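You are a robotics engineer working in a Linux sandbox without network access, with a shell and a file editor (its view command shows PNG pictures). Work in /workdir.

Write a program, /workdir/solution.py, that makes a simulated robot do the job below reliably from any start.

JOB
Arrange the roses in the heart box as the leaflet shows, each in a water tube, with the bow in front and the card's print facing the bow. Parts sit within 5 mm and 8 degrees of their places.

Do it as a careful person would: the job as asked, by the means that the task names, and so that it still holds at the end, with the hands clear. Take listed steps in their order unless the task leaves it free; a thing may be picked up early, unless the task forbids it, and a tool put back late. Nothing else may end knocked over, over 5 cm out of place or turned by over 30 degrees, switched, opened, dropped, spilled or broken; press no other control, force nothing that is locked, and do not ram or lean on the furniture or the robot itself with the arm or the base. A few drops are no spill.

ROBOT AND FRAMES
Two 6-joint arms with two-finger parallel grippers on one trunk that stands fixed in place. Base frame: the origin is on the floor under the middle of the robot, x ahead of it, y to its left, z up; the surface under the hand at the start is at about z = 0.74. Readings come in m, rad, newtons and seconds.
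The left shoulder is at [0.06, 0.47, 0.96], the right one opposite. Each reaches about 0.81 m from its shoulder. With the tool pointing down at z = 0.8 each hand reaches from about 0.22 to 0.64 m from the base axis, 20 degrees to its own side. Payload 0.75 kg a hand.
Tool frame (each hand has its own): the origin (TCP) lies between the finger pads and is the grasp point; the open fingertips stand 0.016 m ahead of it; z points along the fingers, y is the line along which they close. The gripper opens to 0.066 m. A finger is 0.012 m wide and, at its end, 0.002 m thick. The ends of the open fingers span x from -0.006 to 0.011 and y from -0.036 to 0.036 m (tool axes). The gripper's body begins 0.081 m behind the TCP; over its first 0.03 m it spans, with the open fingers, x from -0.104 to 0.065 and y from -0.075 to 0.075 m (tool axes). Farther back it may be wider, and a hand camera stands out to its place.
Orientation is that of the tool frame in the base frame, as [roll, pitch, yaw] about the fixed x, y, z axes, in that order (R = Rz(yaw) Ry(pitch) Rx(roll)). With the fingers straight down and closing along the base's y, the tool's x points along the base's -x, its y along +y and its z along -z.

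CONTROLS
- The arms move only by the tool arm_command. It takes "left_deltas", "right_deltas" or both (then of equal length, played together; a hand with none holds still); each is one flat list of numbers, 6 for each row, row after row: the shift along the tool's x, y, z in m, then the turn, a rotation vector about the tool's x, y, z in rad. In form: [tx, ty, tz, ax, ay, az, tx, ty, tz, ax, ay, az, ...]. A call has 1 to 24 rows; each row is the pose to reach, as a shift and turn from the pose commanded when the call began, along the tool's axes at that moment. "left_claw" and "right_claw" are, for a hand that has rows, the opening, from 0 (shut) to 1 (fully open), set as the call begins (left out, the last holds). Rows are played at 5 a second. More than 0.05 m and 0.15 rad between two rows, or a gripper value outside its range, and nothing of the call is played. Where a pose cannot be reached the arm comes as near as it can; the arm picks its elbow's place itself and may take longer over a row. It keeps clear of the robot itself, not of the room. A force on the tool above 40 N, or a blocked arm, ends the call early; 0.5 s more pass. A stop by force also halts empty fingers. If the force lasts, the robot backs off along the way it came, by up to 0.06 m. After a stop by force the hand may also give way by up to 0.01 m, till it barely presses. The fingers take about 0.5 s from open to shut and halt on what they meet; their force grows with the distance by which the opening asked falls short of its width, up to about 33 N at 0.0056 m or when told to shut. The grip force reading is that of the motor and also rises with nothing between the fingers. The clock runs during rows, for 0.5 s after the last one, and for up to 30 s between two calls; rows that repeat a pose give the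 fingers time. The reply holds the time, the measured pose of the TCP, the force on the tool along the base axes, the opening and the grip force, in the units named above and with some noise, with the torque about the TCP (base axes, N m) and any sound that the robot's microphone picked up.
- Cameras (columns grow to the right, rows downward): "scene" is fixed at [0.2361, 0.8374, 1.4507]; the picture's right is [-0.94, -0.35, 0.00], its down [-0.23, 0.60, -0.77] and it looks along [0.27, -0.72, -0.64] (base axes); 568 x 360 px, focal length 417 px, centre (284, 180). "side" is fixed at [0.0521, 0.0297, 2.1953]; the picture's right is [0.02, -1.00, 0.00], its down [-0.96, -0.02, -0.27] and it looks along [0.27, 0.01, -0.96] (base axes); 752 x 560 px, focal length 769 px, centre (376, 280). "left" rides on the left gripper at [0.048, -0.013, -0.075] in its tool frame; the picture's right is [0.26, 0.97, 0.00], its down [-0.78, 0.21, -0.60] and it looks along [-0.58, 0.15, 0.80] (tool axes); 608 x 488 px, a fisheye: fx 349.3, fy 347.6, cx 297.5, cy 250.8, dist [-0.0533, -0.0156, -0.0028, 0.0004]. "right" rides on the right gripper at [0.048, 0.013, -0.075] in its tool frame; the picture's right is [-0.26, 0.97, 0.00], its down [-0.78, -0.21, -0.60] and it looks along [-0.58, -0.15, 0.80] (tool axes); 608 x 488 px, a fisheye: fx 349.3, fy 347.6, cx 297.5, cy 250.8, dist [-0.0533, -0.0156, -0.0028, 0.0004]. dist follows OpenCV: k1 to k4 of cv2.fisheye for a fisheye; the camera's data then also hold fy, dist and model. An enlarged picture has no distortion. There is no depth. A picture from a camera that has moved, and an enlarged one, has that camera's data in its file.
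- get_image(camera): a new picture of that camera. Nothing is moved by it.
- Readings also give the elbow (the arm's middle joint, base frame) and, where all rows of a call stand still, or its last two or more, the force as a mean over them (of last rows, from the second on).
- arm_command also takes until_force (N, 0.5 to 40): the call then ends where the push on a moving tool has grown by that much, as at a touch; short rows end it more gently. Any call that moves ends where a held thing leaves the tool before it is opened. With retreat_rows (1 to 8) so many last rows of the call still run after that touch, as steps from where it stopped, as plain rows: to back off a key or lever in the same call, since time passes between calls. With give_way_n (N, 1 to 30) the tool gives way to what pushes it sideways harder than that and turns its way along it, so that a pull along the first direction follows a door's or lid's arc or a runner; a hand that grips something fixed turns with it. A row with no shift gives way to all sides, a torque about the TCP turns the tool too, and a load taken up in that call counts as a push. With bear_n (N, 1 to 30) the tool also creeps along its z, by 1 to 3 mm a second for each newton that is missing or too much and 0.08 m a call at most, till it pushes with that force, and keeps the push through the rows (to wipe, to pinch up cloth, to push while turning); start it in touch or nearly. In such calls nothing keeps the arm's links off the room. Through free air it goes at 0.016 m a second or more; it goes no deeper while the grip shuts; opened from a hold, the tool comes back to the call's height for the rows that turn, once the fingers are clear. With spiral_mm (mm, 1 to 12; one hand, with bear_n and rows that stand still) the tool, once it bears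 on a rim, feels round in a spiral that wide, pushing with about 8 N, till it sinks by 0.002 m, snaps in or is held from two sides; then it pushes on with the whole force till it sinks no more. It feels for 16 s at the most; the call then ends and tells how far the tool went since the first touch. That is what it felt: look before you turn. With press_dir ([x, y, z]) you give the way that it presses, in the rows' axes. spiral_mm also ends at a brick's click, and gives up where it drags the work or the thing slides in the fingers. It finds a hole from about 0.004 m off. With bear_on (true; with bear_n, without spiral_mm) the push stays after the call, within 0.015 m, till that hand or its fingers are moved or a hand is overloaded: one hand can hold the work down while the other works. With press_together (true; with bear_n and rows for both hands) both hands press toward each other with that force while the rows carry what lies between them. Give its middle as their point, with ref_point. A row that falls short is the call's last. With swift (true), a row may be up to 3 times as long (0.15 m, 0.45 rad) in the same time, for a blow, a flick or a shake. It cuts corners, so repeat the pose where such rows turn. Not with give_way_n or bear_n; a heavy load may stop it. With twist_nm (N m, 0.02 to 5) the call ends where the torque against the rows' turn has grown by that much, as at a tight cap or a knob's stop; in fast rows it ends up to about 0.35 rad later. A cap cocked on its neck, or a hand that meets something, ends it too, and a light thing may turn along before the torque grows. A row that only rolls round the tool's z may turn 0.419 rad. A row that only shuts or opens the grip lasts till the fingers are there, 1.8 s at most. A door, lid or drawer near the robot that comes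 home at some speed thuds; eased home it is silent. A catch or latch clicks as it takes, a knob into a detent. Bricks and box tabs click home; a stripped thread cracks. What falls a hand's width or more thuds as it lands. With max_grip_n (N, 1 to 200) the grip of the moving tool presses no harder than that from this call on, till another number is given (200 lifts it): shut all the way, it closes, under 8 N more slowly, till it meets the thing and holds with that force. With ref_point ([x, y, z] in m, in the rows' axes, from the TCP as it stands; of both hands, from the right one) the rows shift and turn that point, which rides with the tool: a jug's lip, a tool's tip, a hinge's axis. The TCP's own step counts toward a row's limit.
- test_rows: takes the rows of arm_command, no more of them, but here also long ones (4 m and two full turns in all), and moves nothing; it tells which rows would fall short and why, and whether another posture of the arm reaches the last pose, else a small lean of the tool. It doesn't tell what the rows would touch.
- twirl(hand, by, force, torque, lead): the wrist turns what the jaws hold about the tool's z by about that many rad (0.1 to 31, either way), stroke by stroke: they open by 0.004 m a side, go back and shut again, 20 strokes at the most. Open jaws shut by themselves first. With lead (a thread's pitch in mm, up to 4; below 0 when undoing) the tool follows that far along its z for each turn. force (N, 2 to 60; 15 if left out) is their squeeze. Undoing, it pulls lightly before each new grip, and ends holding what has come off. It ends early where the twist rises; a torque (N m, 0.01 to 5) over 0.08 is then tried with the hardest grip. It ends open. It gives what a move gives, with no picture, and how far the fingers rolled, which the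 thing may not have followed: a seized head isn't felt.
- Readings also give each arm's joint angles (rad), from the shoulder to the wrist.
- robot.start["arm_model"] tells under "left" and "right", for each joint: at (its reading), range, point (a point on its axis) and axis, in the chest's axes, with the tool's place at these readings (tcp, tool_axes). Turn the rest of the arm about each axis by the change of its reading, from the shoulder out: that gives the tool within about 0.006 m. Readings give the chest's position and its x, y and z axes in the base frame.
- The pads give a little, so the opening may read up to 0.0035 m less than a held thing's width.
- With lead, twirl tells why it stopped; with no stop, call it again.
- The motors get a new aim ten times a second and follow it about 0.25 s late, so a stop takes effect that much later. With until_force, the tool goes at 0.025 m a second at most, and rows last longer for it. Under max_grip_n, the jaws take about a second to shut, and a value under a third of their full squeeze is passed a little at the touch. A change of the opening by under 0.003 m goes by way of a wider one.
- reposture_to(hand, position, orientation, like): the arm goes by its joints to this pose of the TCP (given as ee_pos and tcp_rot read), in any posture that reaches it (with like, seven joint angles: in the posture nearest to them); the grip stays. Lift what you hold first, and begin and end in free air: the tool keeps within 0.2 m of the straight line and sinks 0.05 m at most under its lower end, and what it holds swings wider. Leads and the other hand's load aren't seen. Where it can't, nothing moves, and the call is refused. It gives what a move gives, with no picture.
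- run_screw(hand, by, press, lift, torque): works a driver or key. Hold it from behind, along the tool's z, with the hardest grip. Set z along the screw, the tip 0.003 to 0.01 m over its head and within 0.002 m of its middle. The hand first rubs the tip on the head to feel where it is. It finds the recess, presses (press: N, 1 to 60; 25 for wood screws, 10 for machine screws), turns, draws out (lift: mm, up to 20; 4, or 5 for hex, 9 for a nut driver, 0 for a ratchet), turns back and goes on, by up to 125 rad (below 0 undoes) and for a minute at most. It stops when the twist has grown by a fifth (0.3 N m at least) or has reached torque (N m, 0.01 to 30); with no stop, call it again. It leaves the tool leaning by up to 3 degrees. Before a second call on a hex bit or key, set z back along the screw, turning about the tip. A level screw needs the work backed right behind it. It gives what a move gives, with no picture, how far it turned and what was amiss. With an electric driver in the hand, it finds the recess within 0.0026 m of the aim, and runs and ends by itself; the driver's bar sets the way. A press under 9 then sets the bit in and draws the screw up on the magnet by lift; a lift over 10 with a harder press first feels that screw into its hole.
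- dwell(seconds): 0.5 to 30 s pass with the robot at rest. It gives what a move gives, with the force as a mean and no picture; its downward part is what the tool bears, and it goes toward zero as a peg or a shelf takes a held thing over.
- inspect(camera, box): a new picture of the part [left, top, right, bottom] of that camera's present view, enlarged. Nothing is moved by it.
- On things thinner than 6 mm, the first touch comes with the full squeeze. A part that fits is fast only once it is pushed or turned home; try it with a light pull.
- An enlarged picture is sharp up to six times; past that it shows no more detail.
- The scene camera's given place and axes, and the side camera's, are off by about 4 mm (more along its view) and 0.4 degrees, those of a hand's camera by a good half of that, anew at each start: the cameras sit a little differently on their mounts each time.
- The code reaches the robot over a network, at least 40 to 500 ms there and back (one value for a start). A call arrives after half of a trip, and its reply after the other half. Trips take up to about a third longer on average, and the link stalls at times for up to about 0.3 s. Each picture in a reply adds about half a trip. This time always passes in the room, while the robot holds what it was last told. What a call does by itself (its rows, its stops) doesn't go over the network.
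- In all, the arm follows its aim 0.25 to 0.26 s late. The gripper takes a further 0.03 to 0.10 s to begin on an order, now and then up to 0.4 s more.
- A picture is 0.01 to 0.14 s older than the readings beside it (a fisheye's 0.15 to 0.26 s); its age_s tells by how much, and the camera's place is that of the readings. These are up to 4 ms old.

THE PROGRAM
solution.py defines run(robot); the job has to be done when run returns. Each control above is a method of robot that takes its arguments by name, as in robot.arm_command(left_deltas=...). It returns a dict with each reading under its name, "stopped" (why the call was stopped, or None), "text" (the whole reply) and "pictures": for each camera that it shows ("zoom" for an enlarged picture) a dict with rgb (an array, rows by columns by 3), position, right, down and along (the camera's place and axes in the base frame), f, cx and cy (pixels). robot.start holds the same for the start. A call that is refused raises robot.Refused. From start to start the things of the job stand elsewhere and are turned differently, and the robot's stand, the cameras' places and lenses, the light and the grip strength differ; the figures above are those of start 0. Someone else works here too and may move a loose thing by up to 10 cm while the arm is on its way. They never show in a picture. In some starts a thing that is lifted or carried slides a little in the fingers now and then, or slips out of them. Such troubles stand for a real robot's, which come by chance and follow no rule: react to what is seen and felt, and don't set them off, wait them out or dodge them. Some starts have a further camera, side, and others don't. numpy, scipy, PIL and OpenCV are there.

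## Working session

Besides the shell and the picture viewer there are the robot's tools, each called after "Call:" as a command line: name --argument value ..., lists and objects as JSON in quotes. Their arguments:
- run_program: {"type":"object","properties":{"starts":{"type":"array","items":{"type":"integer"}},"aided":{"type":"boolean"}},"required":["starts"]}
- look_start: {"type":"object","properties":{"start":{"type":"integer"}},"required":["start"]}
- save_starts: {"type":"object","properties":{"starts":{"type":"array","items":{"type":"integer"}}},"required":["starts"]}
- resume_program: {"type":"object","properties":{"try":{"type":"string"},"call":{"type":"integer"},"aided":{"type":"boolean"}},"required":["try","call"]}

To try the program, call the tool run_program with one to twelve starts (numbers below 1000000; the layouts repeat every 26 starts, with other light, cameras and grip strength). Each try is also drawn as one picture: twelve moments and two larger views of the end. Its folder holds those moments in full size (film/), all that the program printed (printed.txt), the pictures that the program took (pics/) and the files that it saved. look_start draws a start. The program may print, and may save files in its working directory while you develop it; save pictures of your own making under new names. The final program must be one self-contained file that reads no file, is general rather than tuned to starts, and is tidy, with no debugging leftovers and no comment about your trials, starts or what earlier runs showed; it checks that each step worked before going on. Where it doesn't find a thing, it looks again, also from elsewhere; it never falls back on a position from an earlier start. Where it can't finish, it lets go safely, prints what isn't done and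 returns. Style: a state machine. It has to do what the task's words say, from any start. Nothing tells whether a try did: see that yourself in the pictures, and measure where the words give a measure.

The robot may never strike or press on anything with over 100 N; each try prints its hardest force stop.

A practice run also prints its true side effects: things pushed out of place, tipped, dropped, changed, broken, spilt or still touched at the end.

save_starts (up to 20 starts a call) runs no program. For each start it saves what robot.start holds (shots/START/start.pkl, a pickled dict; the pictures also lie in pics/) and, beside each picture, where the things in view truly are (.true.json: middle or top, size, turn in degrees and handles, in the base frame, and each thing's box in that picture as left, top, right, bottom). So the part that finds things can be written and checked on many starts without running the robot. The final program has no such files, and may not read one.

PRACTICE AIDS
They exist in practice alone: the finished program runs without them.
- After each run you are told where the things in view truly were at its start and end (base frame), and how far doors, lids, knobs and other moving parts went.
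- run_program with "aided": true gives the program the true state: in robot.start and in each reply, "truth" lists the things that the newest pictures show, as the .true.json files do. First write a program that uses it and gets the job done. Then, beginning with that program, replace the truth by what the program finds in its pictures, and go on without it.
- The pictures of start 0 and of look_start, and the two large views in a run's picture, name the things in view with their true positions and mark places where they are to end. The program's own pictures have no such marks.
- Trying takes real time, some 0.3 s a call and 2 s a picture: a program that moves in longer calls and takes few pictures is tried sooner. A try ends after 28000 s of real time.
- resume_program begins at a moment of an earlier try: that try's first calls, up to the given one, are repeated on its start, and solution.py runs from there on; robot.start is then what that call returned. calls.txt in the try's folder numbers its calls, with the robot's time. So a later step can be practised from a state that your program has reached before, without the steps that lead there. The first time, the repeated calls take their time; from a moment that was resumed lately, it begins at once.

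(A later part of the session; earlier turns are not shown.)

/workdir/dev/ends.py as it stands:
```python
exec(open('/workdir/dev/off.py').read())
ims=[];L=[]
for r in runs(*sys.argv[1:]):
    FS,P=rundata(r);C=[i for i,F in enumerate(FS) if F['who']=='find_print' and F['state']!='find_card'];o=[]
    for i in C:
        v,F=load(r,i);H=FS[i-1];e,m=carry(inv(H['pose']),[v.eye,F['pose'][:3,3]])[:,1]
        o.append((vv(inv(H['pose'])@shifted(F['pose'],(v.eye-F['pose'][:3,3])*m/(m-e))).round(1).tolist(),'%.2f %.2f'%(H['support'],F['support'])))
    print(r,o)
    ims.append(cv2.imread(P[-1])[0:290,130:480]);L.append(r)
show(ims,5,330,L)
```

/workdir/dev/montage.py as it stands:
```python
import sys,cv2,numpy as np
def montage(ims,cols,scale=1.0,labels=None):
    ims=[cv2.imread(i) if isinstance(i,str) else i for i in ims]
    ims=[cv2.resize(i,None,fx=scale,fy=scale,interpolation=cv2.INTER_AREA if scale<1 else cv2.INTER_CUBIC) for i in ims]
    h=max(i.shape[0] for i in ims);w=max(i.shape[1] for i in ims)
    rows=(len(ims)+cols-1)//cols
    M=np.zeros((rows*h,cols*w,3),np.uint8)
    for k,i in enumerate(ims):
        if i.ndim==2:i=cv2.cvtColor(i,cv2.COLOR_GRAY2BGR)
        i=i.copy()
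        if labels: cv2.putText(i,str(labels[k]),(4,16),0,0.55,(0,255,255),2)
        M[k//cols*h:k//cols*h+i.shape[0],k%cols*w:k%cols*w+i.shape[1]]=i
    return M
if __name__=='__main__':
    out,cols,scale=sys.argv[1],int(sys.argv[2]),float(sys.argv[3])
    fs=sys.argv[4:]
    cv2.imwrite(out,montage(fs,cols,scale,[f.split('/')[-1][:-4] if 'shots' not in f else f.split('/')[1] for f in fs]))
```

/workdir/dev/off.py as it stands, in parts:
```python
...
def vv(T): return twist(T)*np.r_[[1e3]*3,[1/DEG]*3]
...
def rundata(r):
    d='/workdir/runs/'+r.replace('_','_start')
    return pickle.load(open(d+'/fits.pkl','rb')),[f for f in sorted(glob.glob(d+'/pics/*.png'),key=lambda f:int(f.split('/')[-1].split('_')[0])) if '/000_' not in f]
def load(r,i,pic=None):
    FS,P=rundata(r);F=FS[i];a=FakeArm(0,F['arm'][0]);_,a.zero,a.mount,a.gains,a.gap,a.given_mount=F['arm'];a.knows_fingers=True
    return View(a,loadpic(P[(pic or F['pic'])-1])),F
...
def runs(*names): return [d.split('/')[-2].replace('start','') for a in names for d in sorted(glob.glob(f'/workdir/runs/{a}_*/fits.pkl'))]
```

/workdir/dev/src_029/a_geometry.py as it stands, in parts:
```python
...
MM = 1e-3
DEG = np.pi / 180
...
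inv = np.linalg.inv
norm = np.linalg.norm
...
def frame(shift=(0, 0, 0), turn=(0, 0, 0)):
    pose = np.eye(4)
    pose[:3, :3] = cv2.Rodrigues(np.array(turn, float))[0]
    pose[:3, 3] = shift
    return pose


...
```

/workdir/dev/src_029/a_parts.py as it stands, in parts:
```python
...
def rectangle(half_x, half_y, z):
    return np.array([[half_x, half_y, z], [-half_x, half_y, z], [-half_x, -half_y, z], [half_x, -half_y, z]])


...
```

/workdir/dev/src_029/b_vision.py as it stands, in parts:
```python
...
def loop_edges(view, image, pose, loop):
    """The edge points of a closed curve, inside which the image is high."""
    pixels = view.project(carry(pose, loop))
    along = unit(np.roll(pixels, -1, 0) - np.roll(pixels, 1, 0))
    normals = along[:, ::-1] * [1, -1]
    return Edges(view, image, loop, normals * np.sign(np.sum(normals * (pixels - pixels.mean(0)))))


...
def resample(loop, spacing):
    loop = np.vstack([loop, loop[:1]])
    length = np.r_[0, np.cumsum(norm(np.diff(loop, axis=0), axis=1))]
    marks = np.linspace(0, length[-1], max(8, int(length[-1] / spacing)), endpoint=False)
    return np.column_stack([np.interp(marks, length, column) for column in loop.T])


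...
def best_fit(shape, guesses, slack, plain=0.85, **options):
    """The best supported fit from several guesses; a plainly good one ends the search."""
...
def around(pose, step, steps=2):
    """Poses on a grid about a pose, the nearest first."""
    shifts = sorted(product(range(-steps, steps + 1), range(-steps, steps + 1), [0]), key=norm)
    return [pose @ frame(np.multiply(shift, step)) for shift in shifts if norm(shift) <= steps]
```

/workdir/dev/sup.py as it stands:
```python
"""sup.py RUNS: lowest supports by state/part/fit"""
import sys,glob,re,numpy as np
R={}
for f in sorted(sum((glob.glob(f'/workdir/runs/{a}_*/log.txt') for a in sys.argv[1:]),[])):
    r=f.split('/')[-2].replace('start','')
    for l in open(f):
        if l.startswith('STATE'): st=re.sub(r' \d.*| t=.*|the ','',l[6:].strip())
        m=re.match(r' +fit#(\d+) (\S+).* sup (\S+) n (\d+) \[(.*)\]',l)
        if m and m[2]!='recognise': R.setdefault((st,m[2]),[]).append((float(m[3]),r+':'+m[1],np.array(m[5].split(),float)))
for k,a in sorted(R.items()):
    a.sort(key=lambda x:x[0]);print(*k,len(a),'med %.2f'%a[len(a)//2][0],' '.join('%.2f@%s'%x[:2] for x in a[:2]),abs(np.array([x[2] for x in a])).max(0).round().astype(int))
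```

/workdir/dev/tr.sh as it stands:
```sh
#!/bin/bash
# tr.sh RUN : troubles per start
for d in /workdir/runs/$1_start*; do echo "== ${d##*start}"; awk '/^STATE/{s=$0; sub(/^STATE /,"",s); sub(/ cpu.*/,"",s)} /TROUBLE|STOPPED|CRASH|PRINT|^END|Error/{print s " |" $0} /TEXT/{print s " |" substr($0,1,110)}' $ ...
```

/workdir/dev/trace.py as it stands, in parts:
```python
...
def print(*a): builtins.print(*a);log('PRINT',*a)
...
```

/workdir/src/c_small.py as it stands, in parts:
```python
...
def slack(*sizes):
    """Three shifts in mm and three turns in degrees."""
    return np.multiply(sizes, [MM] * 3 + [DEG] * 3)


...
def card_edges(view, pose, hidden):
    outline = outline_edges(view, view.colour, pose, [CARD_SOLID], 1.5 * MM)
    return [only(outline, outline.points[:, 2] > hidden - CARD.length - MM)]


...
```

Call:
run_program --starts '[273,274,275,276,290,291,292,293,294,295]'

```text
start 273: the program ran to its end; ended at 1168 s after 599 calls; force stops 0; side effects: none; picture: runs/031_start273/film.png
truly, at the start (base frame, m): heart box middle [0.544, 0.002, 0.783], turned -98.0 degrees; tube insert middle [0.594, 0.303, 0.765], turned -82.0 degrees; capped water tube middle [0.312, 0.101, 0.785], turned -84.0 degrees; short red rose middle [0.543, -0.263, 0.81], turned -93.0 degrees; capped water tube middle [0.317, 0.053, 0.785], turned -84.0 degrees; short pink rose middle [0.467, -0.18, 0.81], turned -46.0 degrees; capped water tube middle [0.323, 0.005, 0.785], turned -84.0 degrees; short pink rose middle [0.622, -0.268, 0.81], turned 1.0 degrees; capped water tube middle [0.328, -0.042, 0.785], turned -84.0 degrees; short white rose middle [0.459, -0.338, 0.81], turned 48.0 degrees; capped water tube middle [0.36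, 0.106, 0.785], turned -84.0 degrees; short red rose middle [0.539, -0.343, 0.81], turned 95.0 degrees; capped water tube middle [0.365, 0.058, 0.785], turned -84.0 degrees; short red rose middle [0.464, -0.258, 0.81], turned 142.0 degrees; capped water tube middle [0.37, 0.011, 0.785], turned -84.0 degrees; short red rose middle [0.618, -0.349, 0.81], turned -171.0 degrees
truly, at the end (base frame, m): heart box middle [0.507, 0.336, 0.783], turned -90.0 degrees; tube insert middle [0.507, 0.334, 0.769], turned -90.0 degrees; capped water tube middle [0.583, 0.296, 0.784], turned -96.0 degrees; short red rose middle [0.544, 0.257, 0.815], turned -116.0 degrees; capped water tube middle [0.583, 0.373, 0.784], turned 0.0 degrees; short pink rose middle [0.505, 0.295, 0.815], turned -82.0 degrees; capped water tube middle [0.545, 0.256, 0.784], turned -34.0 degrees; short pink rose middle [0.505, 0.373, 0.815], turned -18.0 degrees; capped water tube middle [0.544, 0.412, 0.784], turned -11.0 degrees; short white rose middle [0.544, 0.333, 0.815], turned 28.0 degrees; capped water tube middle [0.544, 0.334, 0.784], turned -45.0 degrees; short red rose middle [0.583, 0.373, 0.815], turned 124.0 degrees; capped water tube middle [0.506, 0.295, 0.784], turned -45.0 degrees; short red rose middle [0.583, 0.296, 0.815], turned 68.0 degrees; capped water tube middle [0.505, 0.373, 0.784], turned -38.0 degrees; short red rose middle [0.466, 0.333, 0.815], turned 177.0 degrees

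start 274: the program ran to its end; ended at 1005 s after 598 calls; force stops 0; side effects: none; picture: runs/031_start274/film.png
truly, at the start (base frame, m): heart box middle [0.511, 0.01, 0.783], turned -88.0 degrees; tube insert middle [0.523, 0.301, 0.765], turned -95.0 degrees; capped water tube middle [0.294, 0.104, 0.785], turned -93.0 degrees; short red rose middle [0.49, -0.27, 0.81], turned -75.0 degrees; capped water tube middle [0.291, 0.056, 0.785], turned -93.0 degrees; short pink rose middle [0.392, -0.215, 0.81], turned -28.0 degrees; capped water tube middle [0.288, 0.008, 0.785], turned -93.0 degrees; short pink rose middle [0.567, -0.25, 0.81], turned 19.0 degrees; capped water tube middle [0.286, -0.04, 0.785], turned -93.0 degrees; short white rose middle [0.435, -0.368, 0.81], turned 66.0 degrees; capped water tube middle [0.342, 0.101, 0.785], turned -93.0 degrees; short red rose middle [0.512, -0.347, 0.81], turned 113.0 degrees; capped water tube middle [0.339, 0.053, 0.785], turned -93.0 degrees; short red rose middle [0.414, -0.291, 0.81], turned 160.0 degrees; capped water tube middle [0.336, 0.005, 0.785], turned -93.0 degrees; short red rose middle [0.589, -0.327, 0.81], turned -153.0 degrees
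truly, at the end (base frame, m): heart box middle [0.511, 0.309, 0.783], turned -90.0 degrees; tube insert middle [0.511, 0.309, 0.769], turned -90.0 degrees; capped water tube middle [0.587, 0.269, 0.784], turned -45.0 degrees; short red rose middle [0.548, 0.231, 0.815], turned -76.0 degrees; capped water tube middle [0.587, 0.348, 0.784], turned -45.0 degrees; short pink rose middle [0.508, 0.269, 0.815], turned 10.0 degrees; capped water tube middle [0.548, 0.231, 0.784], turned -43.0 degrees; short pink rose middle [0.509, 0.348, 0.815], turned 22.0 degrees; capped water tube middle [0.548, 0.386, 0.784], turned -35.0 degrees; short white rose middle [0.549, 0.308, 0.815], turned 65.0 degrees; capped water tube middle [0.548, 0.309, 0.784], turned -90.0 degrees; short red rose middle [0.587, 0.347, 0.815], turned -171.0 degrees; capped water tube middle [0.509, 0.27, 0.784], turned -45.0 degrees; short red rose middle [0.587, 0.27, 0.815], turned 105.0 degrees; capped water tube middle [0.509, 0.348, 0.784], turned -43.0 degrees; short red rose middle [0.47, 0.308, 0.815], turned -126.0 degrees

start 275: the program ran to its end; ended at 999 s after 592 calls; force stops 0; side effects: none; picture: runs/031_start275/film.png
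truly, at the start (base frame, m): heart box middle [0.494, 0.03, 0.783], turned -90.0 degrees; tube insert middle [0.431, 0.287, 0.765], turned -89.0 degrees; capped water tube middle [0.298, 0.101, 0.785], turned -99.0 degrees; short red rose middle [0.508, -0.238, 0.81], turned -83.0 degrees; capped water tube middle [0.29, 0.053, 0.785], turned -99.0 degrees; short pink rose middle [0.418, -0.171, 0.81], turned -36.0 degrees; capped water tube middle [0.283, 0.006, 0.785], turned -99.0 degrees; short pink rose middle [0.586, -0.229, 0.81], turned 11.0 degrees; capped water tube middle [0.275, -0.041, 0.785], turned -99.0 degrees; short white rose middle [0.439, -0.328, 0.81], turned 58.0 degrees; capped water tube middle [0.345, 0.093, 0.785], turned -99.0 degrees; short red rose middle [0.519, -0.317, 0.81], turned 105.0 degrees; capped water tube middle [0.338, 0.046, 0.785], turned -99.0 degrees; short red rose middle [0.429, -0.248, 0.81], turned 152.0 degrees; capped water tube middle [0.33, -0.001, 0.785], turned -99.0 degrees; short red rose middle [0.598, -0.308, 0.81], turned -161.0 degrees
truly, at the end (base frame, m): heart box middle [0.452, 0.268, 0.783], turned -90.0 degrees; tube insert middle [0.453, 0.267, 0.769], turned -90.0 degrees; capped water tube middle [0.529, 0.229, 0.784], turned -135.0 degrees; short red rose middle [0.49, 0.19, 0.815], turned -169.0 degrees; capped water tube middle [0.528, 0.307, 0.784], turned -38.0 degrees; short pink rose middle [0.451, 0.229, 0.815], turned -137.0 degrees; capped water tube middle [0.49, 0.19, 0.784], turned -45.0 degrees; short pink rose middle [0.451, 0.306, 0.815], turned -11.0 degrees; capped water tube middle [0.49, 0.345, 0.784], turned -41.0 degrees; short white rose middle [0.489, 0.268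, 0.815], turned 39.0 degrees; capped water tube middle [0.49, 0.268, 0.784], turned 0.0 degrees; short red rose middle [0.529, 0.307, 0.815], turned 132.0 degrees; capped water tube middle [0.451, 0.229, 0.784], turned -43.0 degrees; short red rose middle [0.529, 0.229, 0.815], turned 76.0 degrees; capped water tube middle [0.451, 0.306, 0.784], turned -45.0 degrees; short red rose middle [0.412, 0.268, 0.815], turned -176.0 degrees

start 276: the program ran to its end; ended at 1139 s after 625 calls; force stops 0; side effects: none; picture: runs/031_start276/film.png
truly, at the start (base frame, m): heart box middle [0.467, -0.052, 0.783], turned -97.0 degrees; tube insert middle [0.492, 0.271, 0.765], turned -90.0 degrees; capped water tube middle [0.237, 0.057, 0.785], turned -95.0 degrees; short red rose middle [0.473, -0.323, 0.81], turned -92.0 degrees; capped water tube middle [0.233, 0.01, 0.785], turned -95.0 degrees; short pink rose middle [0.395, -0.241, 0.81], turned -45.0 degrees; capped water tube middle [0.228, -0.038, 0.785], turned -95.0 degrees; short pink rose middle [0.552, -0.326, 0.81], turned 2.0 degrees; capped water tube middle [0.224, -0.086, 0.785], turned -95.0 degrees; short white rose middle [0.391, -0.4, 0.81], turned 49.0 degrees; capped water tube middle [0.285, 0.053, 0.785], turned -95.0 degrees; short red rose middle [0.471, -0.403, 0.81], turned 96.0 degrees; capped water tube middle [0.28, 0.005, 0.785], turned -95.0 degrees; short red rose middle [0.394, -0.32, 0.81], turned 143.0 degrees; capped water tube middle [0.276, -0.043, 0.785], turned -95.0 degrees; short red rose middle [0.55, -0.407, 0.81], turned -170.0 degrees
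truly, at the end (base frame, m): heart box middle [0.435, 0.163, 0.783], turned -90.0 degrees; tube insert middle [0.434, 0.163, 0.769], turned -90.0 degrees; capped water tube middle [0.51, 0.125, 0.784], turned -51.0 degrees; short red rose middle [0.471, 0.086, 0.815], turned -96.0 degrees; capped water tube middle [0.51, 0.203, 0.784], turned -40.0 degrees; short pink rose middle [0.432, 0.125, 0.815], turned -63.0 degrees; capped water tube middle [0.471, 0.086, 0.784], turned -36.0 degrees; short pink rose middle [0.432, 0.203, 0.815], turned 1.0 degrees; capped water tube middle [0.47, 0.241, 0.784], turned -5.0 degrees; short white rose middle [0.47, 0.163, 0.815], turned 51.0 degrees; capped water tube middle [0.471, 0.163, 0.784], turned -90.0 degrees; short red rose middle [0.509, 0.204, 0.815], turned 146.0 degrees; capped water tube middle [0.432, 0.124, 0.784], turned -45.0 degrees; short red rose middle [0.509, 0.125, 0.815], turned 90.0 degrees; capped water tube middle [0.432, 0.202, 0.784], turned -40.0 degrees; short red rose middle [0.393, 0.163, 0.815], turned -167.0 degrees

start 290: the program ran to its end; ended at 972 s after 616 calls; force stops 0; side effects: none; picture: runs/031_start290/film.png
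truly, at the start (base frame, m): heart box middle [0.545, 0.103, 0.783], turned -88.0 degrees; tube insert middle [0.547, 0.431, 0.765], turned -83.0 degrees; capped water tube middle [0.318, 0.19, 0.785], turned -90.0 degrees; short red rose middle [0.577, -0.182, 0.81], turned -83.0 degrees; capped water tube middle [0.318, 0.142, 0.785], turned -90.0 degrees; short pink rose middle [0.487, -0.114, 0.81], turned -36.0 degrees; capped water tube middle [0.319, 0.094, 0.785], turned -90.0 degrees; short pink rose middle [0.656, -0.174, 0.81], turned 11.0 degrees; capped water tube middle [0.319, 0.046, 0.785], turned -90.0 degrees; short white rose middle [0.507, -0.271, 0.81], turned 58.0 degrees; capped water tube middle [0.366, 0.191, 0.785], turned -90.0 degrees; short red rose middle [0.587, -0.262, 0.81], turned 105.0 degrees; capped water tube middle [0.366, 0.143, 0.785], turned -90.0 degrees; short red rose middle [0.498, -0.191, 0.81], turned 152.0 degrees; capped water tube middle [0.367, 0.095, 0.785], turned -90.0 degrees; short red rose middle [0.666, -0.254, 0.81], turned -161.0 degrees
truly, at the end (base frame, m): heart box middle [0.513, 0.323, 0.783], turned -90.0 degrees; tube insert middle [0.512, 0.323, 0.769], turned -89.0 degrees; capped water tube middle [0.588, 0.286, 0.784], turned -89.0 degrees; short red rose middle [0.55, 0.246, 0.815], turned -50.0 degrees; capped water tube middle [0.587, 0.363, 0.784], turned -44.0 degrees; short pink rose middle [0.511, 0.285, 0.815], turned -14.0 degrees; capped water tube middle [0.55, 0.246, 0.784], turned -38.0 degrees; short pink rose middle [0.509, 0.362, 0.815], turned 47.0 degrees; capped water tube middle [0.548, 0.401, 0.784], turned -35.0 degrees; short white rose middle [0.549, 0.324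, 0.815], turned 100.0 degrees; capped water tube middle [0.549, 0.324, 0.784], turned -134.0 degrees; short red rose middle [0.587, 0.363, 0.815], turned -175.0 degrees; capped water tube middle [0.511, 0.284, 0.784], turned -91.0 degrees; short red rose middle [0.588, 0.286, 0.815], turned 135.0 degrees; capped water tube middle [0.509, 0.362, 0.784], turned -46.0 degrees; short red rose middle [0.47, 0.323, 0.815], turned -120.0 degrees

start 291: the program ran to its end; ended at 1090 s after 595 calls; force stops 0; side effects: none; picture: runs/031_start291/film.png
truly, at the start (base frame, m): heart box middle [0.552, 0.09, 0.783], turned -88.0 degrees; tube insert middle [0.594, 0.385, 0.765], turned -91.0 degrees; capped water tube middle [0.343, 0.156, 0.785], turned -88.0 degrees; short red rose middle [0.578, -0.181, 0.81], turned -81.0 degrees; capped water tube middle [0.344, 0.108, 0.785], turned -88.0 degrees; short pink rose middle [0.486, -0.116, 0.81], turned -34.0 degrees; capped water tube middle [0.345, 0.06, 0.785], turned -88.0 degrees; short pink rose middle [0.657, -0.169, 0.81], turned 13.0 degrees; capped water tube middle [0.347, 0.012, 0.785], turned -88.0 degrees; short white rose middle [0.513, -0.272, 0.81], turned 60.0 degrees; capped water tube middle [0.391, 0.157, 0.785], turned -88.0 degrees; short red rose middle [0.592, -0.26, 0.81], turned 107.0 degrees; capped water tube middle [0.392, 0.109, 0.785], turned -88.0 degrees; short red rose middle [0.5, -0.193, 0.81], turned 154.0 degrees; capped water tube middle [0.393, 0.061, 0.785], turned -88.0 degrees; short red rose middle [0.67, -0.249, 0.81], turned -159.0 degrees
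truly, at the end (base frame, m): heart box middle [0.535, 0.388, 0.783], turned -89.0 degrees; tube insert middle [0.534, 0.388, 0.769], turned -89.0 degrees; capped water tube middle [0.61, 0.35, 0.784], turned -50.0 degrees; short red rose middle [0.572, 0.311, 0.815], turned 10.0 degrees; capped water tube middle [0.609, 0.428, 0.784], turned -43.0 degrees; short pink rose middle [0.532, 0.348, 0.815], turned 48.0 degrees; capped water tube middle [0.572, 0.31, 0.784], turned -44.0 degrees; short pink rose middle [0.531, 0.426, 0.815], turned 76.0 degrees; capped water tube middle [0.569, 0.466, 0.784], turned -44.0 degrees; short white rose middle [0.571, 0.388, 0.815], turned 133.0 degrees; capped water tube middle [0.571, 0.388, 0.784], turned -95.0 degrees; short red rose middle [0.608, 0.428, 0.815], turned -142.0 degrees; capped water tube middle [0.533, 0.349, 0.784], turned -44.0 degrees; short red rose middle [0.61, 0.35, 0.815], turned -164.0 degrees; capped water tube middle [0.531, 0.427, 0.784], turned -39.0 degrees; short red rose middle [0.492, 0.387, 0.815], turned -87.0 degrees

start 292: the program ran to its end; ended at 966 s after 599 calls; force stops 0; side effects: none; picture: runs/031_start292/film.png
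truly, at the start (base frame, m): heart box middle [0.52, 0.157, 0.783], turned -87.0 degrees; tube insert middle [0.515, 0.433, 0.765], turned 168.0 degrees; capped water tube middle [0.272, 0.209, 0.785], turned -89.0 degrees; short red rose middle [0.514, -0.134, 0.81], turned -78.0 degrees; capped water tube middle [0.273, 0.161, 0.785], turned -89.0 degrees; short pink rose middle [0.418, -0.074, 0.81], turned -31.0 degrees; capped water tube middle [0.274, 0.113, 0.785], turned -89.0 degrees; short pink rose middle [0.592, -0.117, 0.81], turned 16.0 degrees; capped water tube middle [0.275, 0.065, 0.785], turned -89.0 degrees; short white rose middle [0.454, -0.229, 0.81], turned 63.0 degrees; capped water tube middle [0.32, 0.21, 0.785], turned -89.0 degrees; short red rose middle [0.532, -0.212, 0.81], turned 110.0 degrees; capped water tube middle [0.321, 0.162, 0.785], turned -89.0 degrees; short red rose middle [0.437, -0.151, 0.81], turned 158.0 degrees; capped water tube middle [0.322, 0.114, 0.785], turned -89.0 degrees; short red rose middle [0.61, -0.196, 0.81], turned -156.0 degrees
truly, at the end (base frame, m): heart box middle [0.492, 0.24, 0.783], turned -91.0 degrees; tube insert middle [0.49, 0.24, 0.769], turned -91.0 degrees; capped water tube middle [0.565, 0.199, 0.784], turned -92.0 degrees; short red rose middle [0.525, 0.161, 0.815], turned -84.0 degrees; capped water tube middle [0.567, 0.277, 0.784], turned 3.0 degrees; short pink rose middle [0.487, 0.201, 0.815], turned -49.0 degrees; capped water tube middle [0.525, 0.161, 0.784], turned -1.0 degrees; short pink rose middle [0.489, 0.279, 0.815], turned 13.0 degrees; capped water tube middle [0.529, 0.317, 0.784], turned -31.0 degrees; short white rose middle [0.527, 0.238, 0.815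], turned 96.0 degrees; capped water tube middle [0.527, 0.238, 0.784], turned -91.0 degrees; short red rose middle [0.566, 0.277, 0.815], turned -176.0 degrees; capped water tube middle [0.487, 0.201, 0.784], turned -77.0 degrees; short red rose middle [0.565, 0.199, 0.815], turned 128.0 degrees; capped water tube middle [0.489, 0.278, 0.784], turned -46.0 degrees; short red rose middle [0.449, 0.241, 0.815], turned -120.0 degrees

start 293: the program ran to its end; ended at 1143 s after 593 calls; force stops 0; side effects: none; picture: runs/031_start293/film.png
truly, at the start (base frame, m): heart box middle [0.573, 0.052, 0.783], turned -94.0 degrees; tube insert middle [0.567, 0.359, 0.765], turned 96.0 degrees; capped water tube middle [0.318, 0.097, 0.785], turned -86.0 degrees; short red rose middle [0.559, -0.247, 0.81], turned -114.0 degrees; capped water tube middle [0.321, 0.049, 0.785], turned -86.0 degrees; short pink rose middle [0.517, -0.142, 0.81], turned -67.0 degrees; capped water tube middle [0.324, 0.001, 0.785], turned -86.0 degrees; short pink rose middle [0.631, -0.279, 0.81], turned -20.0 degrees; capped water tube middle [0.327, -0.047, 0.785], turned -86.0 degrees; short white rose middle [0.454, -0.288, 0.81], turned 27.0 degrees; capped water tube middle [0.366, 0.1, 0.785], turned -86.0 degrees; short red rose middle [0.528, -0.32, 0.81], turned 74.0 degrees; capped water tube middle [0.369, 0.052, 0.785], turned -86.0 degrees; short red rose middle [0.487, -0.215, 0.81], turned 121.0 degrees; capped water tube middle [0.372, 0.004, 0.785], turned -86.0 degrees; short red rose middle [0.6, -0.354, 0.81], turned 168.0 degrees
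truly, at the end (base frame, m): heart box middle [0.525, 0.389, 0.783], turned -89.0 degrees; tube insert middle [0.525, 0.388, 0.769], turned -89.0 degrees; capped water tube middle [0.601, 0.35, 0.784], turned -45.0 degrees; short red rose middle [0.562, 0.311, 0.815], turned -137.0 degrees; capped water tube middle [0.6, 0.428, 0.784], turned -31.0 degrees; short pink rose middle [0.523, 0.35, 0.815], turned -103.0 degrees; capped water tube middle [0.563, 0.311, 0.784], turned -43.0 degrees; short pink rose middle [0.522, 0.427, 0.815], turned -39.0 degrees; capped water tube middle [0.561, 0.466, 0.784], turned -25.0 degrees; short white rose middle [0.561, 0.388, 0.815], turned 2.0 degrees; capped water tube middle [0.562, 0.388, 0.784], turned -44.0 degrees; short red rose middle [0.601, 0.35, 0.815], turned 7.0 degrees; capped water tube middle [0.523, 0.349, 0.784], turned -35.0 degrees; short red rose middle [0.6, 0.428, 0.815], turned 136.0 degrees; capped water tube middle [0.523, 0.427, 0.784], turned -48.0 degrees; short red rose middle [0.56, 0.466, 0.815], turned 159.0 degrees

start 294: the program ran to its end; ended at 1175 s after 600 calls; force stops 0; side effects: none; picture: runs/031_start294/film.png
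truly, at the start (base frame, m): heart box middle [0.544, 0.18, 0.783], turned -90.0 degrees; tube insert middle [0.57, 0.441, 0.765], turned -80.0 degrees; capped water tube middle [0.338, 0.248, 0.785], turned -86.0 degrees; short red rose middle [0.577, -0.068, 0.81], turned -83.0 degrees; capped water tube middle [0.341, 0.2, 0.785], turned -86.0 degrees; short pink rose middle [0.487, 0.0, 0.81], turned -36.0 degrees; capped water tube middle [0.345, 0.152, 0.785], turned -86.0 degrees; short pink rose middle [0.656, -0.058, 0.81], turned 11.0 degrees; capped water tube middle [0.348, 0.104, 0.785], turned -86.0 degrees; short white rose middle [0.508, -0.157, 0.81], turned 58.0 degrees; capped water tube middle [0.386, 0.252, 0.785], turned -86.0 degrees; short red rose middle [0.588, -0.147, 0.81], turned 105.0 degrees; capped water tube middle [0.389, 0.204, 0.785], turned -86.0 degrees; short red rose middle [0.498, -0.078, 0.81], turned 152.0 degrees; capped water tube middle [0.393, 0.156, 0.785], turned -86.0 degrees; short red rose middle [0.667, -0.138, 0.81], turned -161.0 degrees
truly, at the end (base frame, m): heart box middle [0.543, 0.437, 0.783], turned -89.0 degrees; tube insert middle [0.545, 0.436, 0.769], turned -89.0 degrees; capped water tube middle [0.621, 0.398, 0.784], turned -89.0 degrees; short red rose middle [0.583, 0.359, 0.815], turned -151.0 degrees; capped water tube middle [0.62, 0.477, 0.784], turned -5.0 degrees; short pink rose middle [0.543, 0.397, 0.815], turned -175.0 degrees; capped water tube middle [0.583, 0.359, 0.784], turned -43.0 degrees; short pink rose middle [0.541, 0.475, 0.815], turned 42.0 degrees; capped water tube middle [0.58, 0.514, 0.784], turned -45.0 degrees; short white rose middle [0.582, 0.438, 0.815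], turned -70.0 degrees; capped water tube middle [0.582, 0.437, 0.784], turned -89.0 degrees; short red rose middle [0.62, 0.476, 0.815], turned 28.0 degrees; capped water tube middle [0.543, 0.397, 0.784], turned -37.0 degrees; short red rose middle [0.621, 0.398, 0.815], turned -27.0 degrees; capped water tube middle [0.542, 0.475, 0.784], turned -44.0 degrees; short red rose middle [0.503, 0.435, 0.815], turned -89.0 degrees

start 295: the program ran to its end; ended at 1053 s after 636 calls; force stops 0; side effects: none; picture: runs/031_start295/film.png
truly, at the start (base frame, m): heart box middle [0.443, 0.026, 0.783], turned -85.0 degrees; tube insert middle [0.469, 0.308, 0.765], turned -77.0 degrees; capped water tube middle [0.223, 0.1, 0.785], turned -91.0 degrees; short red rose middle [0.48, -0.245, 0.81], turned -95.0 degrees; capped water tube middle [0.222, 0.052, 0.785], turned -91.0 degrees; short pink rose middle [0.406, -0.16, 0.81], turned -47.0 degrees; capped water tube middle [0.222, 0.004, 0.785], turned -91.0 degrees; short pink rose middle [0.559, -0.252, 0.81], turned -1.0 degrees; capped water tube middle [0.221, -0.044, 0.785], turned -91.0 degrees; short white rose middle [0.394, -0.318, 0.81], turned 46.0 degrees; capped water tube middle [0.271, 0.099, 0.785], turned -91.0 degrees; short red rose middle [0.474, -0.325, 0.81], turned 94.0 degrees; capped water tube middle [0.27, 0.051, 0.785], turned -91.0 degrees; short red rose middle [0.401, -0.238, 0.81], turned 141.0 degrees; capped water tube middle [0.27, 0.003, 0.785], turned -91.0 degrees; short red rose middle [0.553, -0.332, 0.81], turned -173.0 degrees
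truly, at the end (base frame, m): heart box middle [0.427, 0.17, 0.783], turned -89.0 degrees; tube insert middle [0.429, 0.169, 0.769], turned -89.0 degrees; capped water tube middle [0.506, 0.131, 0.784], turned -89.0 degrees; short red rose middle [0.467, 0.092, 0.815], turned -110.0 degrees; capped water tube middle [0.504, 0.21, 0.784], turned -44.0 degrees; short pink rose middle [0.428, 0.13, 0.815], turned -75.0 degrees; capped water tube middle [0.468, 0.092, 0.784], turned -4.0 degrees; short pink rose middle [0.427, 0.209, 0.815], turned 48.0 degrees; capped water tube middle [0.465, 0.248, 0.784], turned -5.0 degrees; short white rose middle [0.466, 0.17, 0.815], turned 98.0 degrees; capped water tube middle [0.467, 0.17, 0.784], turned -2.0 degrees; short red rose middle [0.504, 0.21, 0.815], turned 134.0 degrees; capped water tube middle [0.428, 0.131, 0.784], turned 3.0 degrees; short red rose middle [0.506, 0.132, 0.815], turned 77.0 degrees; capped water tube middle [0.427, 0.209, 0.784], turned -43.0 degrees; short red rose middle [0.388, 0.169, 0.815], turned -146.0 degrees
```

```bash
cd /workdir; dev/tr.sh 031 | cut -c1-170; cat runs/031_*/printed.txt; python3 dev/sup.py 031 | cut -c1-170; python3 dev/ends.py 031; for d in runs/031_*; do echo $d $(awk '/STATE set_part the card t/{p=1} p' $d/log.txt | grep -E "move left enter" | cut -c20-45); done
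```

```text
== 273
review t=1161 call 596 |END t=1168
== 274
review t=998 call 595 |END t=1005
== 275
review t=993 call 589 |END t=999
== 276
review t=1126 call 621 |END t=1139
== 290
review t=964 call 613 |END t=972
== 291
review t=1083 call 592 |END t=1090
== 292
review t=955 call 595 |END t=966
== 293
review t=1136 call 590 |END t=1142
== 294
review t=1168 call 597 |END t=1175
== 295
review t=1042 call 632 |END t=1053
check_insert insert check_insert 10 med 0.98 0.96@031_273:71 0.97@031_276:85 [3 5 1 0 0 1]
check_part bow misfit 10 med 0.90 0.85@031_292:251 0.86@031_274:262 [3 2 2 0 0 1]
check_part card card_in_clip 11 med 0.88 0.80@031_291:263 0.82@031_295:254 [4 5 6 0 1 0]
check_part card examine 1 med 0.96 0.96@031_273:246 [0 5 0 1 0 0]
check_part card find_print 11 med 0.85 0.74@031_290:256 0.78@031_292:259 [3 7 8 4 1 1]
check_part card holder misfit 10 med 0.87 0.82@031_292:132 0.84@031_273:118 [3 1 3 1 2 2]
check_part rose bloom 80 med 0.99 0.88@031_274:151 0.88@031_290:144 [0 0 0 0 0 0]
check_part tube misfit 80 med 0.80 0.63@031_276:95 0.64@031_274:130 [0 1 4 1 0 0]
find_card card find_print 10 med 0.98 0.87@031_275:267 0.91@031_291:260 [1 5 2 2 1 1]
lay_insert insert lay_insert 10 med 1.00 0.85@031_293:79 0.92@031_273:68 [1 0 1 1 0 0]
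pass_rose rose find_mouth 76 med 1.00 0.80@031_276:194 0.80@031_276:236 [7 2 0 0 0 0]
pass_rose rose fit_held 152 med 1.00 0.53@031_294:148 0.61@031_291:144 [0 2 0 1 1 0]
pass_rose rose show 4 med 0.97 0.91@031_294:230 0.95@031_294:216 [4 0 3 2 2 0]
set_part bow find_mouth 11 med 0.76 0.58@031_292:249 0.69@031_293:245 [2 2 0 0 0 0]
set_part bow fit_held 21 med 0.83 0.57@031_276:250 0.61@031_291:255 [0 0 0 2 3 1]
set_part card find_mouth 10 med 0.91 0.80@031_292:257 0.82@031_275:269 [6 3 0 0 0 0]
set_part card holder find_mouth 10 med 0.92 0.82@031_295:129 0.85@031_290:129 [2 2 0 0 0 0]
set_part card holder fit_held 20 med 0.88 0.75@031_292:131 0.77@031_293:128 [0 0 1 1 1 6]
set_part rose find_mouth 83 med 1.00 0.68@031_274:195 0.72@031_292:186 [2 2 0 0 0 0]
set_part rose fit_held 83 med 0.90 0.64@031_274:224 0.69@031_291:232 [0 2 0 2 1 0]
set_part rose stalk_enters 80 med 1.00 0.51@031_290:185 0.52@031_274:210 [3 2 0 0 0 0]
set_part tube find_mouth 80 med 1.00 0.80@031_290:107 0.82@031_290:87 [3 2 0 0 0 0]
set_part tube fit_held 160 med 0.77 0.59@031_293:121 0.60@031_273:110 [0 1 2 3 6 0]
survey insert learn_camera 20 med 1.00 0.98@031_292:0 0.99@031_295:0 [3 3 5 0 0 0]
take_card card examine 10 med 0.91 0.61@031_292:256 0.80@031_273:242 [0 4 0 3 1 1]
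take_insert insert lift_insert 10 med 0.96 0.90@031_274:86 0.90@031_276:80 [1 2 1 0 0 0]
take_over_rose rose find_leaning 80 med 0.92 0.86@031_291:244 0.87@031_295:209 [1 0 0 0 2 0]
take_over_rose rose find_mouth 160 med 1.00 0.72@031_276:196 0.75@031_294:221 [6 5 0 0 0 0]
take_pick bow examine 10 med 0.91 0.84@031_275:257 0.88@031_274:258 [3 6 0 1 1 1]
take_pick card holder examine 10 med 0.97 0.91@031_295:127 0.95@031_274:133 [2 2 0 1 0 2]
take_rose rose bloom 80 med 0.99 0.83@031_274:154 0.83@031_274:168 [0 0 0 0 0 0]
take_rose rose find_standing 80 med 0.95 0.00@031_273:136 0.00@031_273:192 [6 4 0 1 0 0]
take_tube tube examine 80 med 0.96 0.78@031_295:90 0.82@031_290:105 [2 2 0 1 1 0]
031_273 [([3.9, -0.0, 1.3, -4.2, 0.7, 0.3], '0.88 0.89'), ([1.9, 0.0, 0.6, -2.1, 0.3, 0.4], '0.88 0.89')]
031_274 [([-0.3, 0.0, -1.0, 0.2, 0.1, -0.3], '0.91 0.84')]
031_275 [([1.2, -0.0, 0.6, -2.4, 0.7, 0.4], '0.86 0.86')]
031_276 [([-0.4, 0.0, -0.4, -0.7, 0.4, 0.1], '0.93 0.85')]
031_290 [([1.3, 0.0, -1.9, 3.1, 0.3, -0.3], '0.92 0.74')]
031_291 [([0.1, 0.0, 0.4, -2.9, 0.4, -0.5], '0.80 0.86')]
031_292 [([-1.5, 0.0, 1.2, -3.9, -1.0, -0.6], '0.83 0.78')]
031_293 [([2.3, 0.0, 1.1, -3.9, 0.7, 0.5], '0.86 0.84')]
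031_294 [([-1.8, 0.0, -1.0, 0.7, -0.4, 0.1], '0.90 0.86')]
031_295 [([-1.9, -0.0, 0.6, -2.8, 0.0, -0.2], '0.82 0.79')]
runs/031_start273 [ 0.1 -0.3 1.1 -0.1 -0.
runs/031_start274 [-0.1 0.3 -2.2 -0.1 0.3
runs/031_start275 [ 0.1 -0.6 0.8 -0.1 0.2
runs/031_start276 [ 0.9 0.2 -2.1 0. 0.1
runs/031_start290 [-0.2 -1.1 0.1 0.2 0.
runs/031_start291 [ 0.8 -0.4 2.3 0.2 -0.2
runs/031_start292 [-0.3 0.1 -1.9 0.2 0.2
runs/031_start293 [ 0.3 0.2 0.2 0.1 -0.1
runs/031_start294 [-0.2 0.4 -1. 0.1 0.1
runs/031_start295 [-0.7 -1. -0.3 -0.2 -0.1
```

View /workdir/out/a.png

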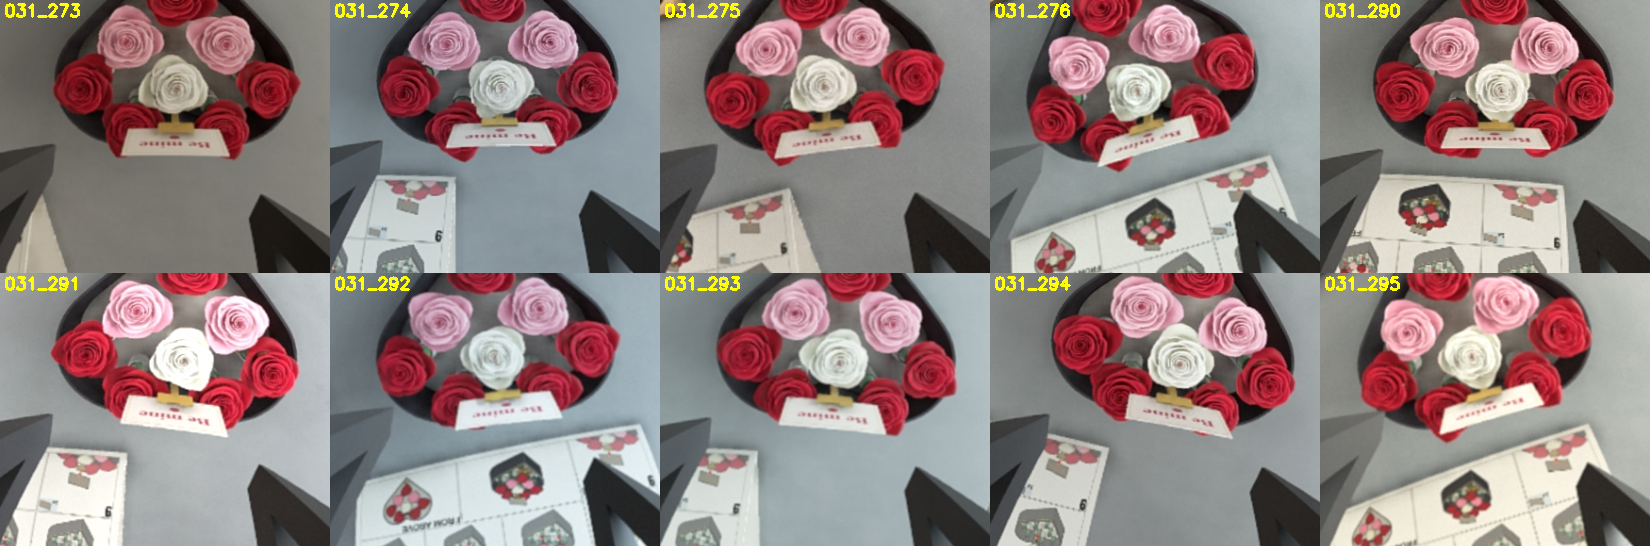

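```bash
cd /workdir; cat > dev/t76.py <<'E'
exec(open('/workdir/dev/off.py').read())
rows=[]
for r in runs('021','022','027','029','031'):
    FS=rundata(r)[0];i0=[i for i,F in enumerate(FS) if F['state']=='take_pick' and F['who']=='examine'][-1]
    o=[];i=i0+1
    while FS[i]['state']=='set_part': o.append((i,FS[i]['who'][:6],round(FS[i]['support'],2)));i+=1
    rows.append((r,o))
for k in (0,1):
    print([(r,o[k][0],float(o[k][2])) for r,o in sorted(rows,key=lambda x:x[1][k][2])[:8]])
E
python3 dev/t76.py; python3 dev/fits.py 031_276:250 031_291:255 031_292:249,256 031_293:245 031_294:148 -w -s 500 -c 3
```

```text
Traceback (most recent call last):
  File "/workdir/dev/t76.py", line 9, in <module>
    print([(r,o[k][0],float(o[k][2])) for r,o in sorted(rows,key=lambda x:x[1][k][2])[:8]])
                                                 ~~~~~~^^^^^^^^^^^^^^^^^^^^^^^^^^^^^^
  File "/workdir/dev/t76.py", line 9, in <lambda>
    print([(r,o[k][0],float(o[k][2])) for r,o in sorted(rows,key=lambda x:x[1][k][2])[:8]])
                                                                          ~~~~^^^
IndexError: list index out of range
```

```bash
cd /workdir; sed -i 's/    rows.append((r,o))/    if len(o)>1: rows.append((r,o))/' dev/t76.py; python3 dev/t76.py
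```

```text
[('027_255', 247, 0.7799999713897705), ('021_217', 237, 0.8299999833106995), ('031_274', 259, 0.8299999833106995), ('027_250', 254, 0.8600000143051147), ('029_265', 249, 0.8600000143051147), ('021_214', 242, 0.8700000047683716), ('021_221', 230, 0.8700000047683716), ('027_254', 250, 0.8700000047683716)]
[('029_263', 251, 0.5699999928474426), ('031_292', 249, 0.5799999833106995), ('029_259', 243, 0.6399999856948853), ('029_258', 240, 0.6600000262260437), ('029_270', 245, 0.6700000166893005), ('021_215', 240, 0.6800000071525574), ('021_218', 243, 0.6800000071525574), ('031_293', 245, 0.6899999976158142)]
```

View /workdir/out/a.png

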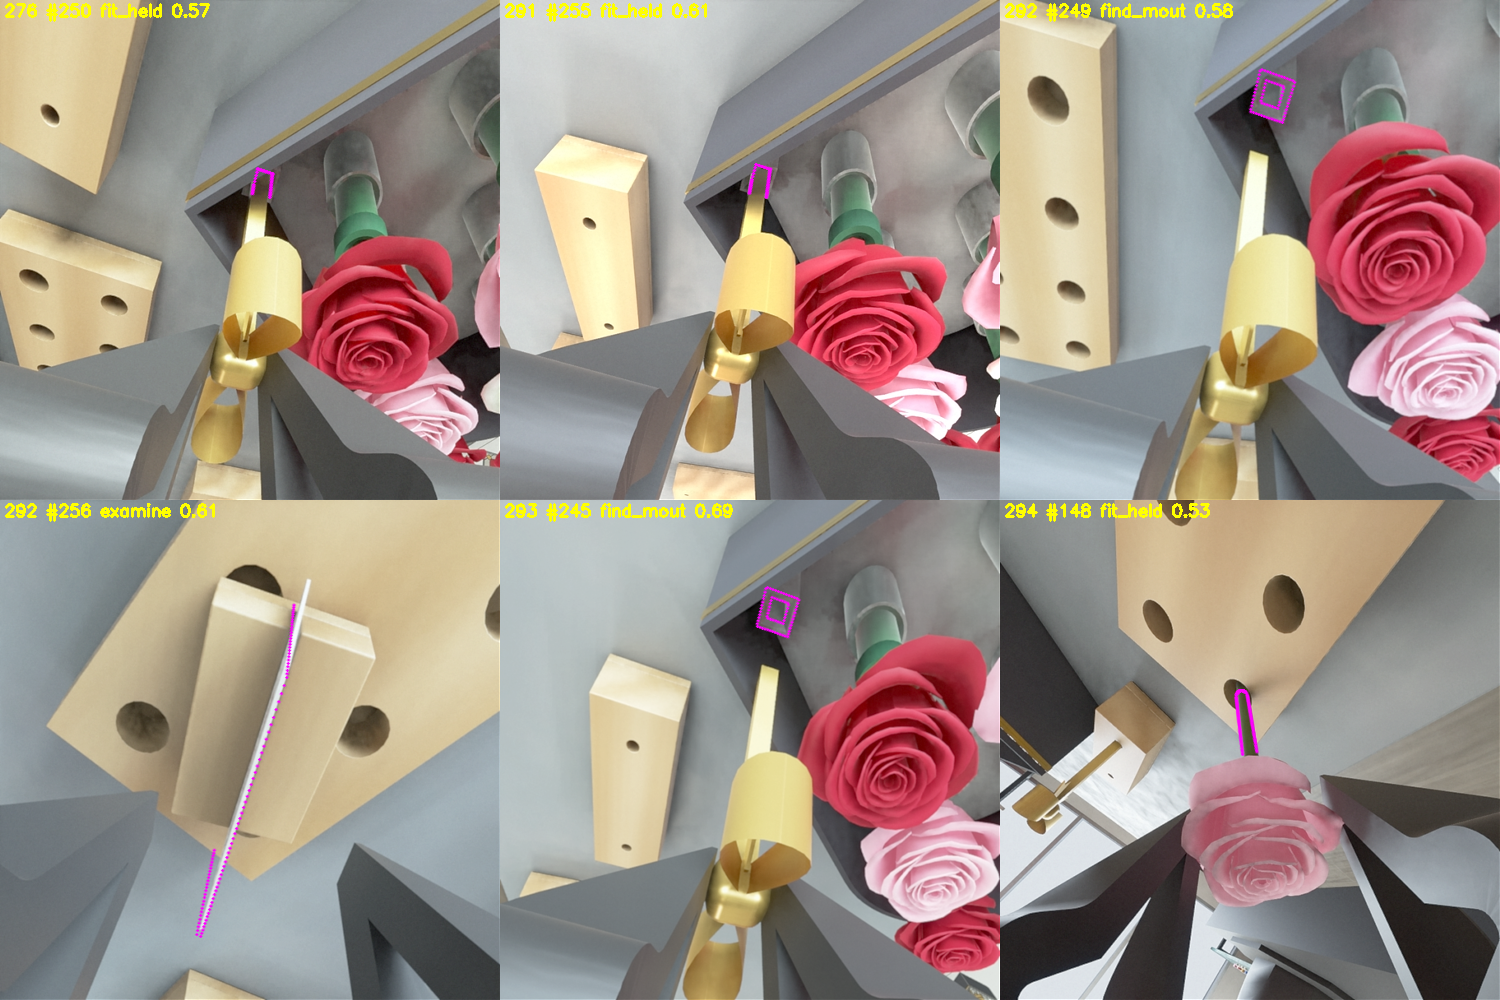

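```bash
cd /workdir; cat > dev/t77.py <<'E'
exec(open('/workdir/dev/t76.py').read().split('for k in')[0])
np.set_printoptions(precision=1)
import multiprocessing as mp
def sq(g):
    def f(view,pose): return [loop_edges(view, g*view.light, pose, resample(rectangle(6.2 * MM, 6.2 * MM, 0), MM)),loop_edges(view, -g*view.light, pose, resample(rectangle(3.3 * MM, 3.3 * MM, -2 * MM), MM))]
    return f
def one(a):
    r,o=a;v,F=load(r,o[1][0]);out=[]
    for g in (1,1.6,2.5):
        f=best_fit(lambda p:sq(g)(v,p),around(F['guess'],4*MM,3),slack(4,4,0,0,0,0))
        n=[best_fit(lambda p:sq(g)(v,p),around(F['pose']@frame(d),4*MM,3),slack(4,4,0,0,0,0)).support for d in((.028,0,0),(0,.028,0),(0,-.028,0))]
        out+= [f.support,norm((f.pose-F['pose'])[:3,3])/MM,max(n)]
    return out
with mp.Pool(8) as p: R=np.array(p.map(one,rows))
np.set_printoptions(precision=2)
for i in np.argsort(R[:,0])[:8]: print(rows[i][0],R[i])
print(R.min(0),np.median(R,0),R.max(0),sep='\n')
E
nproc; python3 dev/t77.py; cat > dev/t78.py <<'E'
exec(open('/workdir/dev/off.py').read())
np.set_printoptions(precision=1)
o=[]
for r in runs('021','022','027','029','031'):
    FS=rundata(r)[0]
    for i,F in enumerate(FS):
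        if F['who']=='examine' and (F['state']=='take_card' or (F['state']=='check_part')):
            v,F=load(r,i);g=F['guess'];hid=.012 if F['state']=='take_card' else .016
            a=best_fit(lambda p:card_edges(v,p,hid),around(g,np.array([0,5,0])*MM),slack(0,4,0,.5,.5,2))
            b=best_fit(lambda p:card_edges(v,p,hid),around(g,np.array([0,2.5,0])*MM,4),slack(0,4,0,.5,.5,2))
            G=[g@frame((0,y*MM,0),(l*DEG,0,0)) for y,l in sorted(product(np.arange(-10,11,2.5),(0,2,-2)),key=norm)]
            c=best_fit(lambda p:card_edges(v,p,hid),G,slack(0,4,0,.5,.5,2))
            o.append((round(a.support,2),r,i,round(b.support,2),round(c.support,2),vv(inv(g)@a.pose),vv(inv(g)@c.pose)))
for x in sorted(o,key=lambda x:x[0])[:14]: print(*x)
E
python3 dev/t78.py
```

```text
2
029_263 [0.57 0.   0.3  0.63 0.21 0.33 0.69 0.28 0.37]
031_292 [0.58 0.   0.32 0.63 0.08 0.37 0.67 0.03 0.4 ]
029_259 [0.64 0.06 0.36 0.7  0.12 0.39 0.73 0.11 0.44]
029_258 [0.66 0.   0.3  0.7  0.   0.35 0.72 0.   0.4 ]
029_270 [0.67 0.   0.37 0.71 0.04 0.39 0.73 0.03 0.42]
021_215 [0.68 0.   0.37 0.72 0.   0.42 0.77 0.01 0.47]
021_218 [0.68 0.01 0.3  0.72 0.03 0.34 0.75 0.03 0.41]
031_293 [0.69 0.   0.32 0.76 0.01 0.37 0.79 0.02 0.42]
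[0.57 0.   0.3  0.63 0.   0.32 0.67 0.   0.36]
[0.79 0.   0.32 0.82 0.01 0.37 0.83 0.02 0.4 ]
[0.9  0.12 0.42 0.91 0.21 0.48 0.92 0.28 0.5 ]
0.45 029_265 274 0.45 0.45 [ 0.  -4.2  0.   0.8 -0.3 -0.8] [ 0.  -4.2  0.   0.8 -0.3 -0.8]
0.46 029_265 282 0.46 0.49 [-0.  -4.3  0.   0.5 -0.3 -0.6] [ 0.  -5.2  0.  -1.2 -0.5 -0.9]
0.47 021_220 240 0.57 0.96 [-0.  -0.4  0.   1.  -0.1  2.1] [-0.   0.7  0.   3.5  0.   3.3]
0.48 029_265 278 0.48 0.48 [ 0.  -4.   0.   0.7 -0.3 -0.6] [ 0.  -4.   0.   0.7 -0.3 -0.6]
0.61 031_292 256 0.61 0.83 [ 0.  -2.6  0.   2.1 -0.2 -1.1] [-0.  -1.2  0.1  5.1 -0.  -0.9]
0.64 027_11 250 0.64 0.78 [-0.  -2.9  0.   1.8  0.   0.7] [-0.  -2.2 -0.1  3.3  0.1  1.1]
0.66 022_223 305 0.66 0.76 [-0.   4.1  0.  -1.  -0.2 -1.5] [-0.   3.3 -0.  -2.8 -0.4 -1.6]
0.67 021_217 243 0.92 0.99 [ 0.   2.9  0.  -0.6 -0.  -0.4] [-0.   1.2 -0.  -4.4  0.5 -0.3]
0.71 021_214 250 0.71 0.94 [ 0.   2.7  0.  -0.2  0.2 -1. ] [ 0.   1.5  0.  -2.8 -0.  -1. ]
0.71 022_225 294 0.72 0.77 [ 0.  -0.8  0.   2.9 -0.4 -0.6] [ 0.  -0.5 -0.   3.5 -0.2 -0.3]
0.71 027_251 262 0.73 0.73 [-0.   1.3  0.   2.   0.1 -1. ] [-0.   1.3  0.   1.9  0.  -1.1]
0.72 027_253 259 0.72 0.77 [ 0.   3.   0.   2.6 -0.2 -0.4] [ 0.   3.2 -0.1  3.2 -0.2 -0.3]
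0.74 022_239 306 0.77 0.79 [ 0.   5.3  0.  -0.8 -0.2  3.2] [ 0.   4.9  0.1 -1.6 -0.2  3.3]
0.75 022_223 299 0.75 0.76 [ 0.  -0.4 -0.   2.4 -0.4 -0.4] [ 0.  -0.2 -0.   3.  -0.3 -0.2]
```

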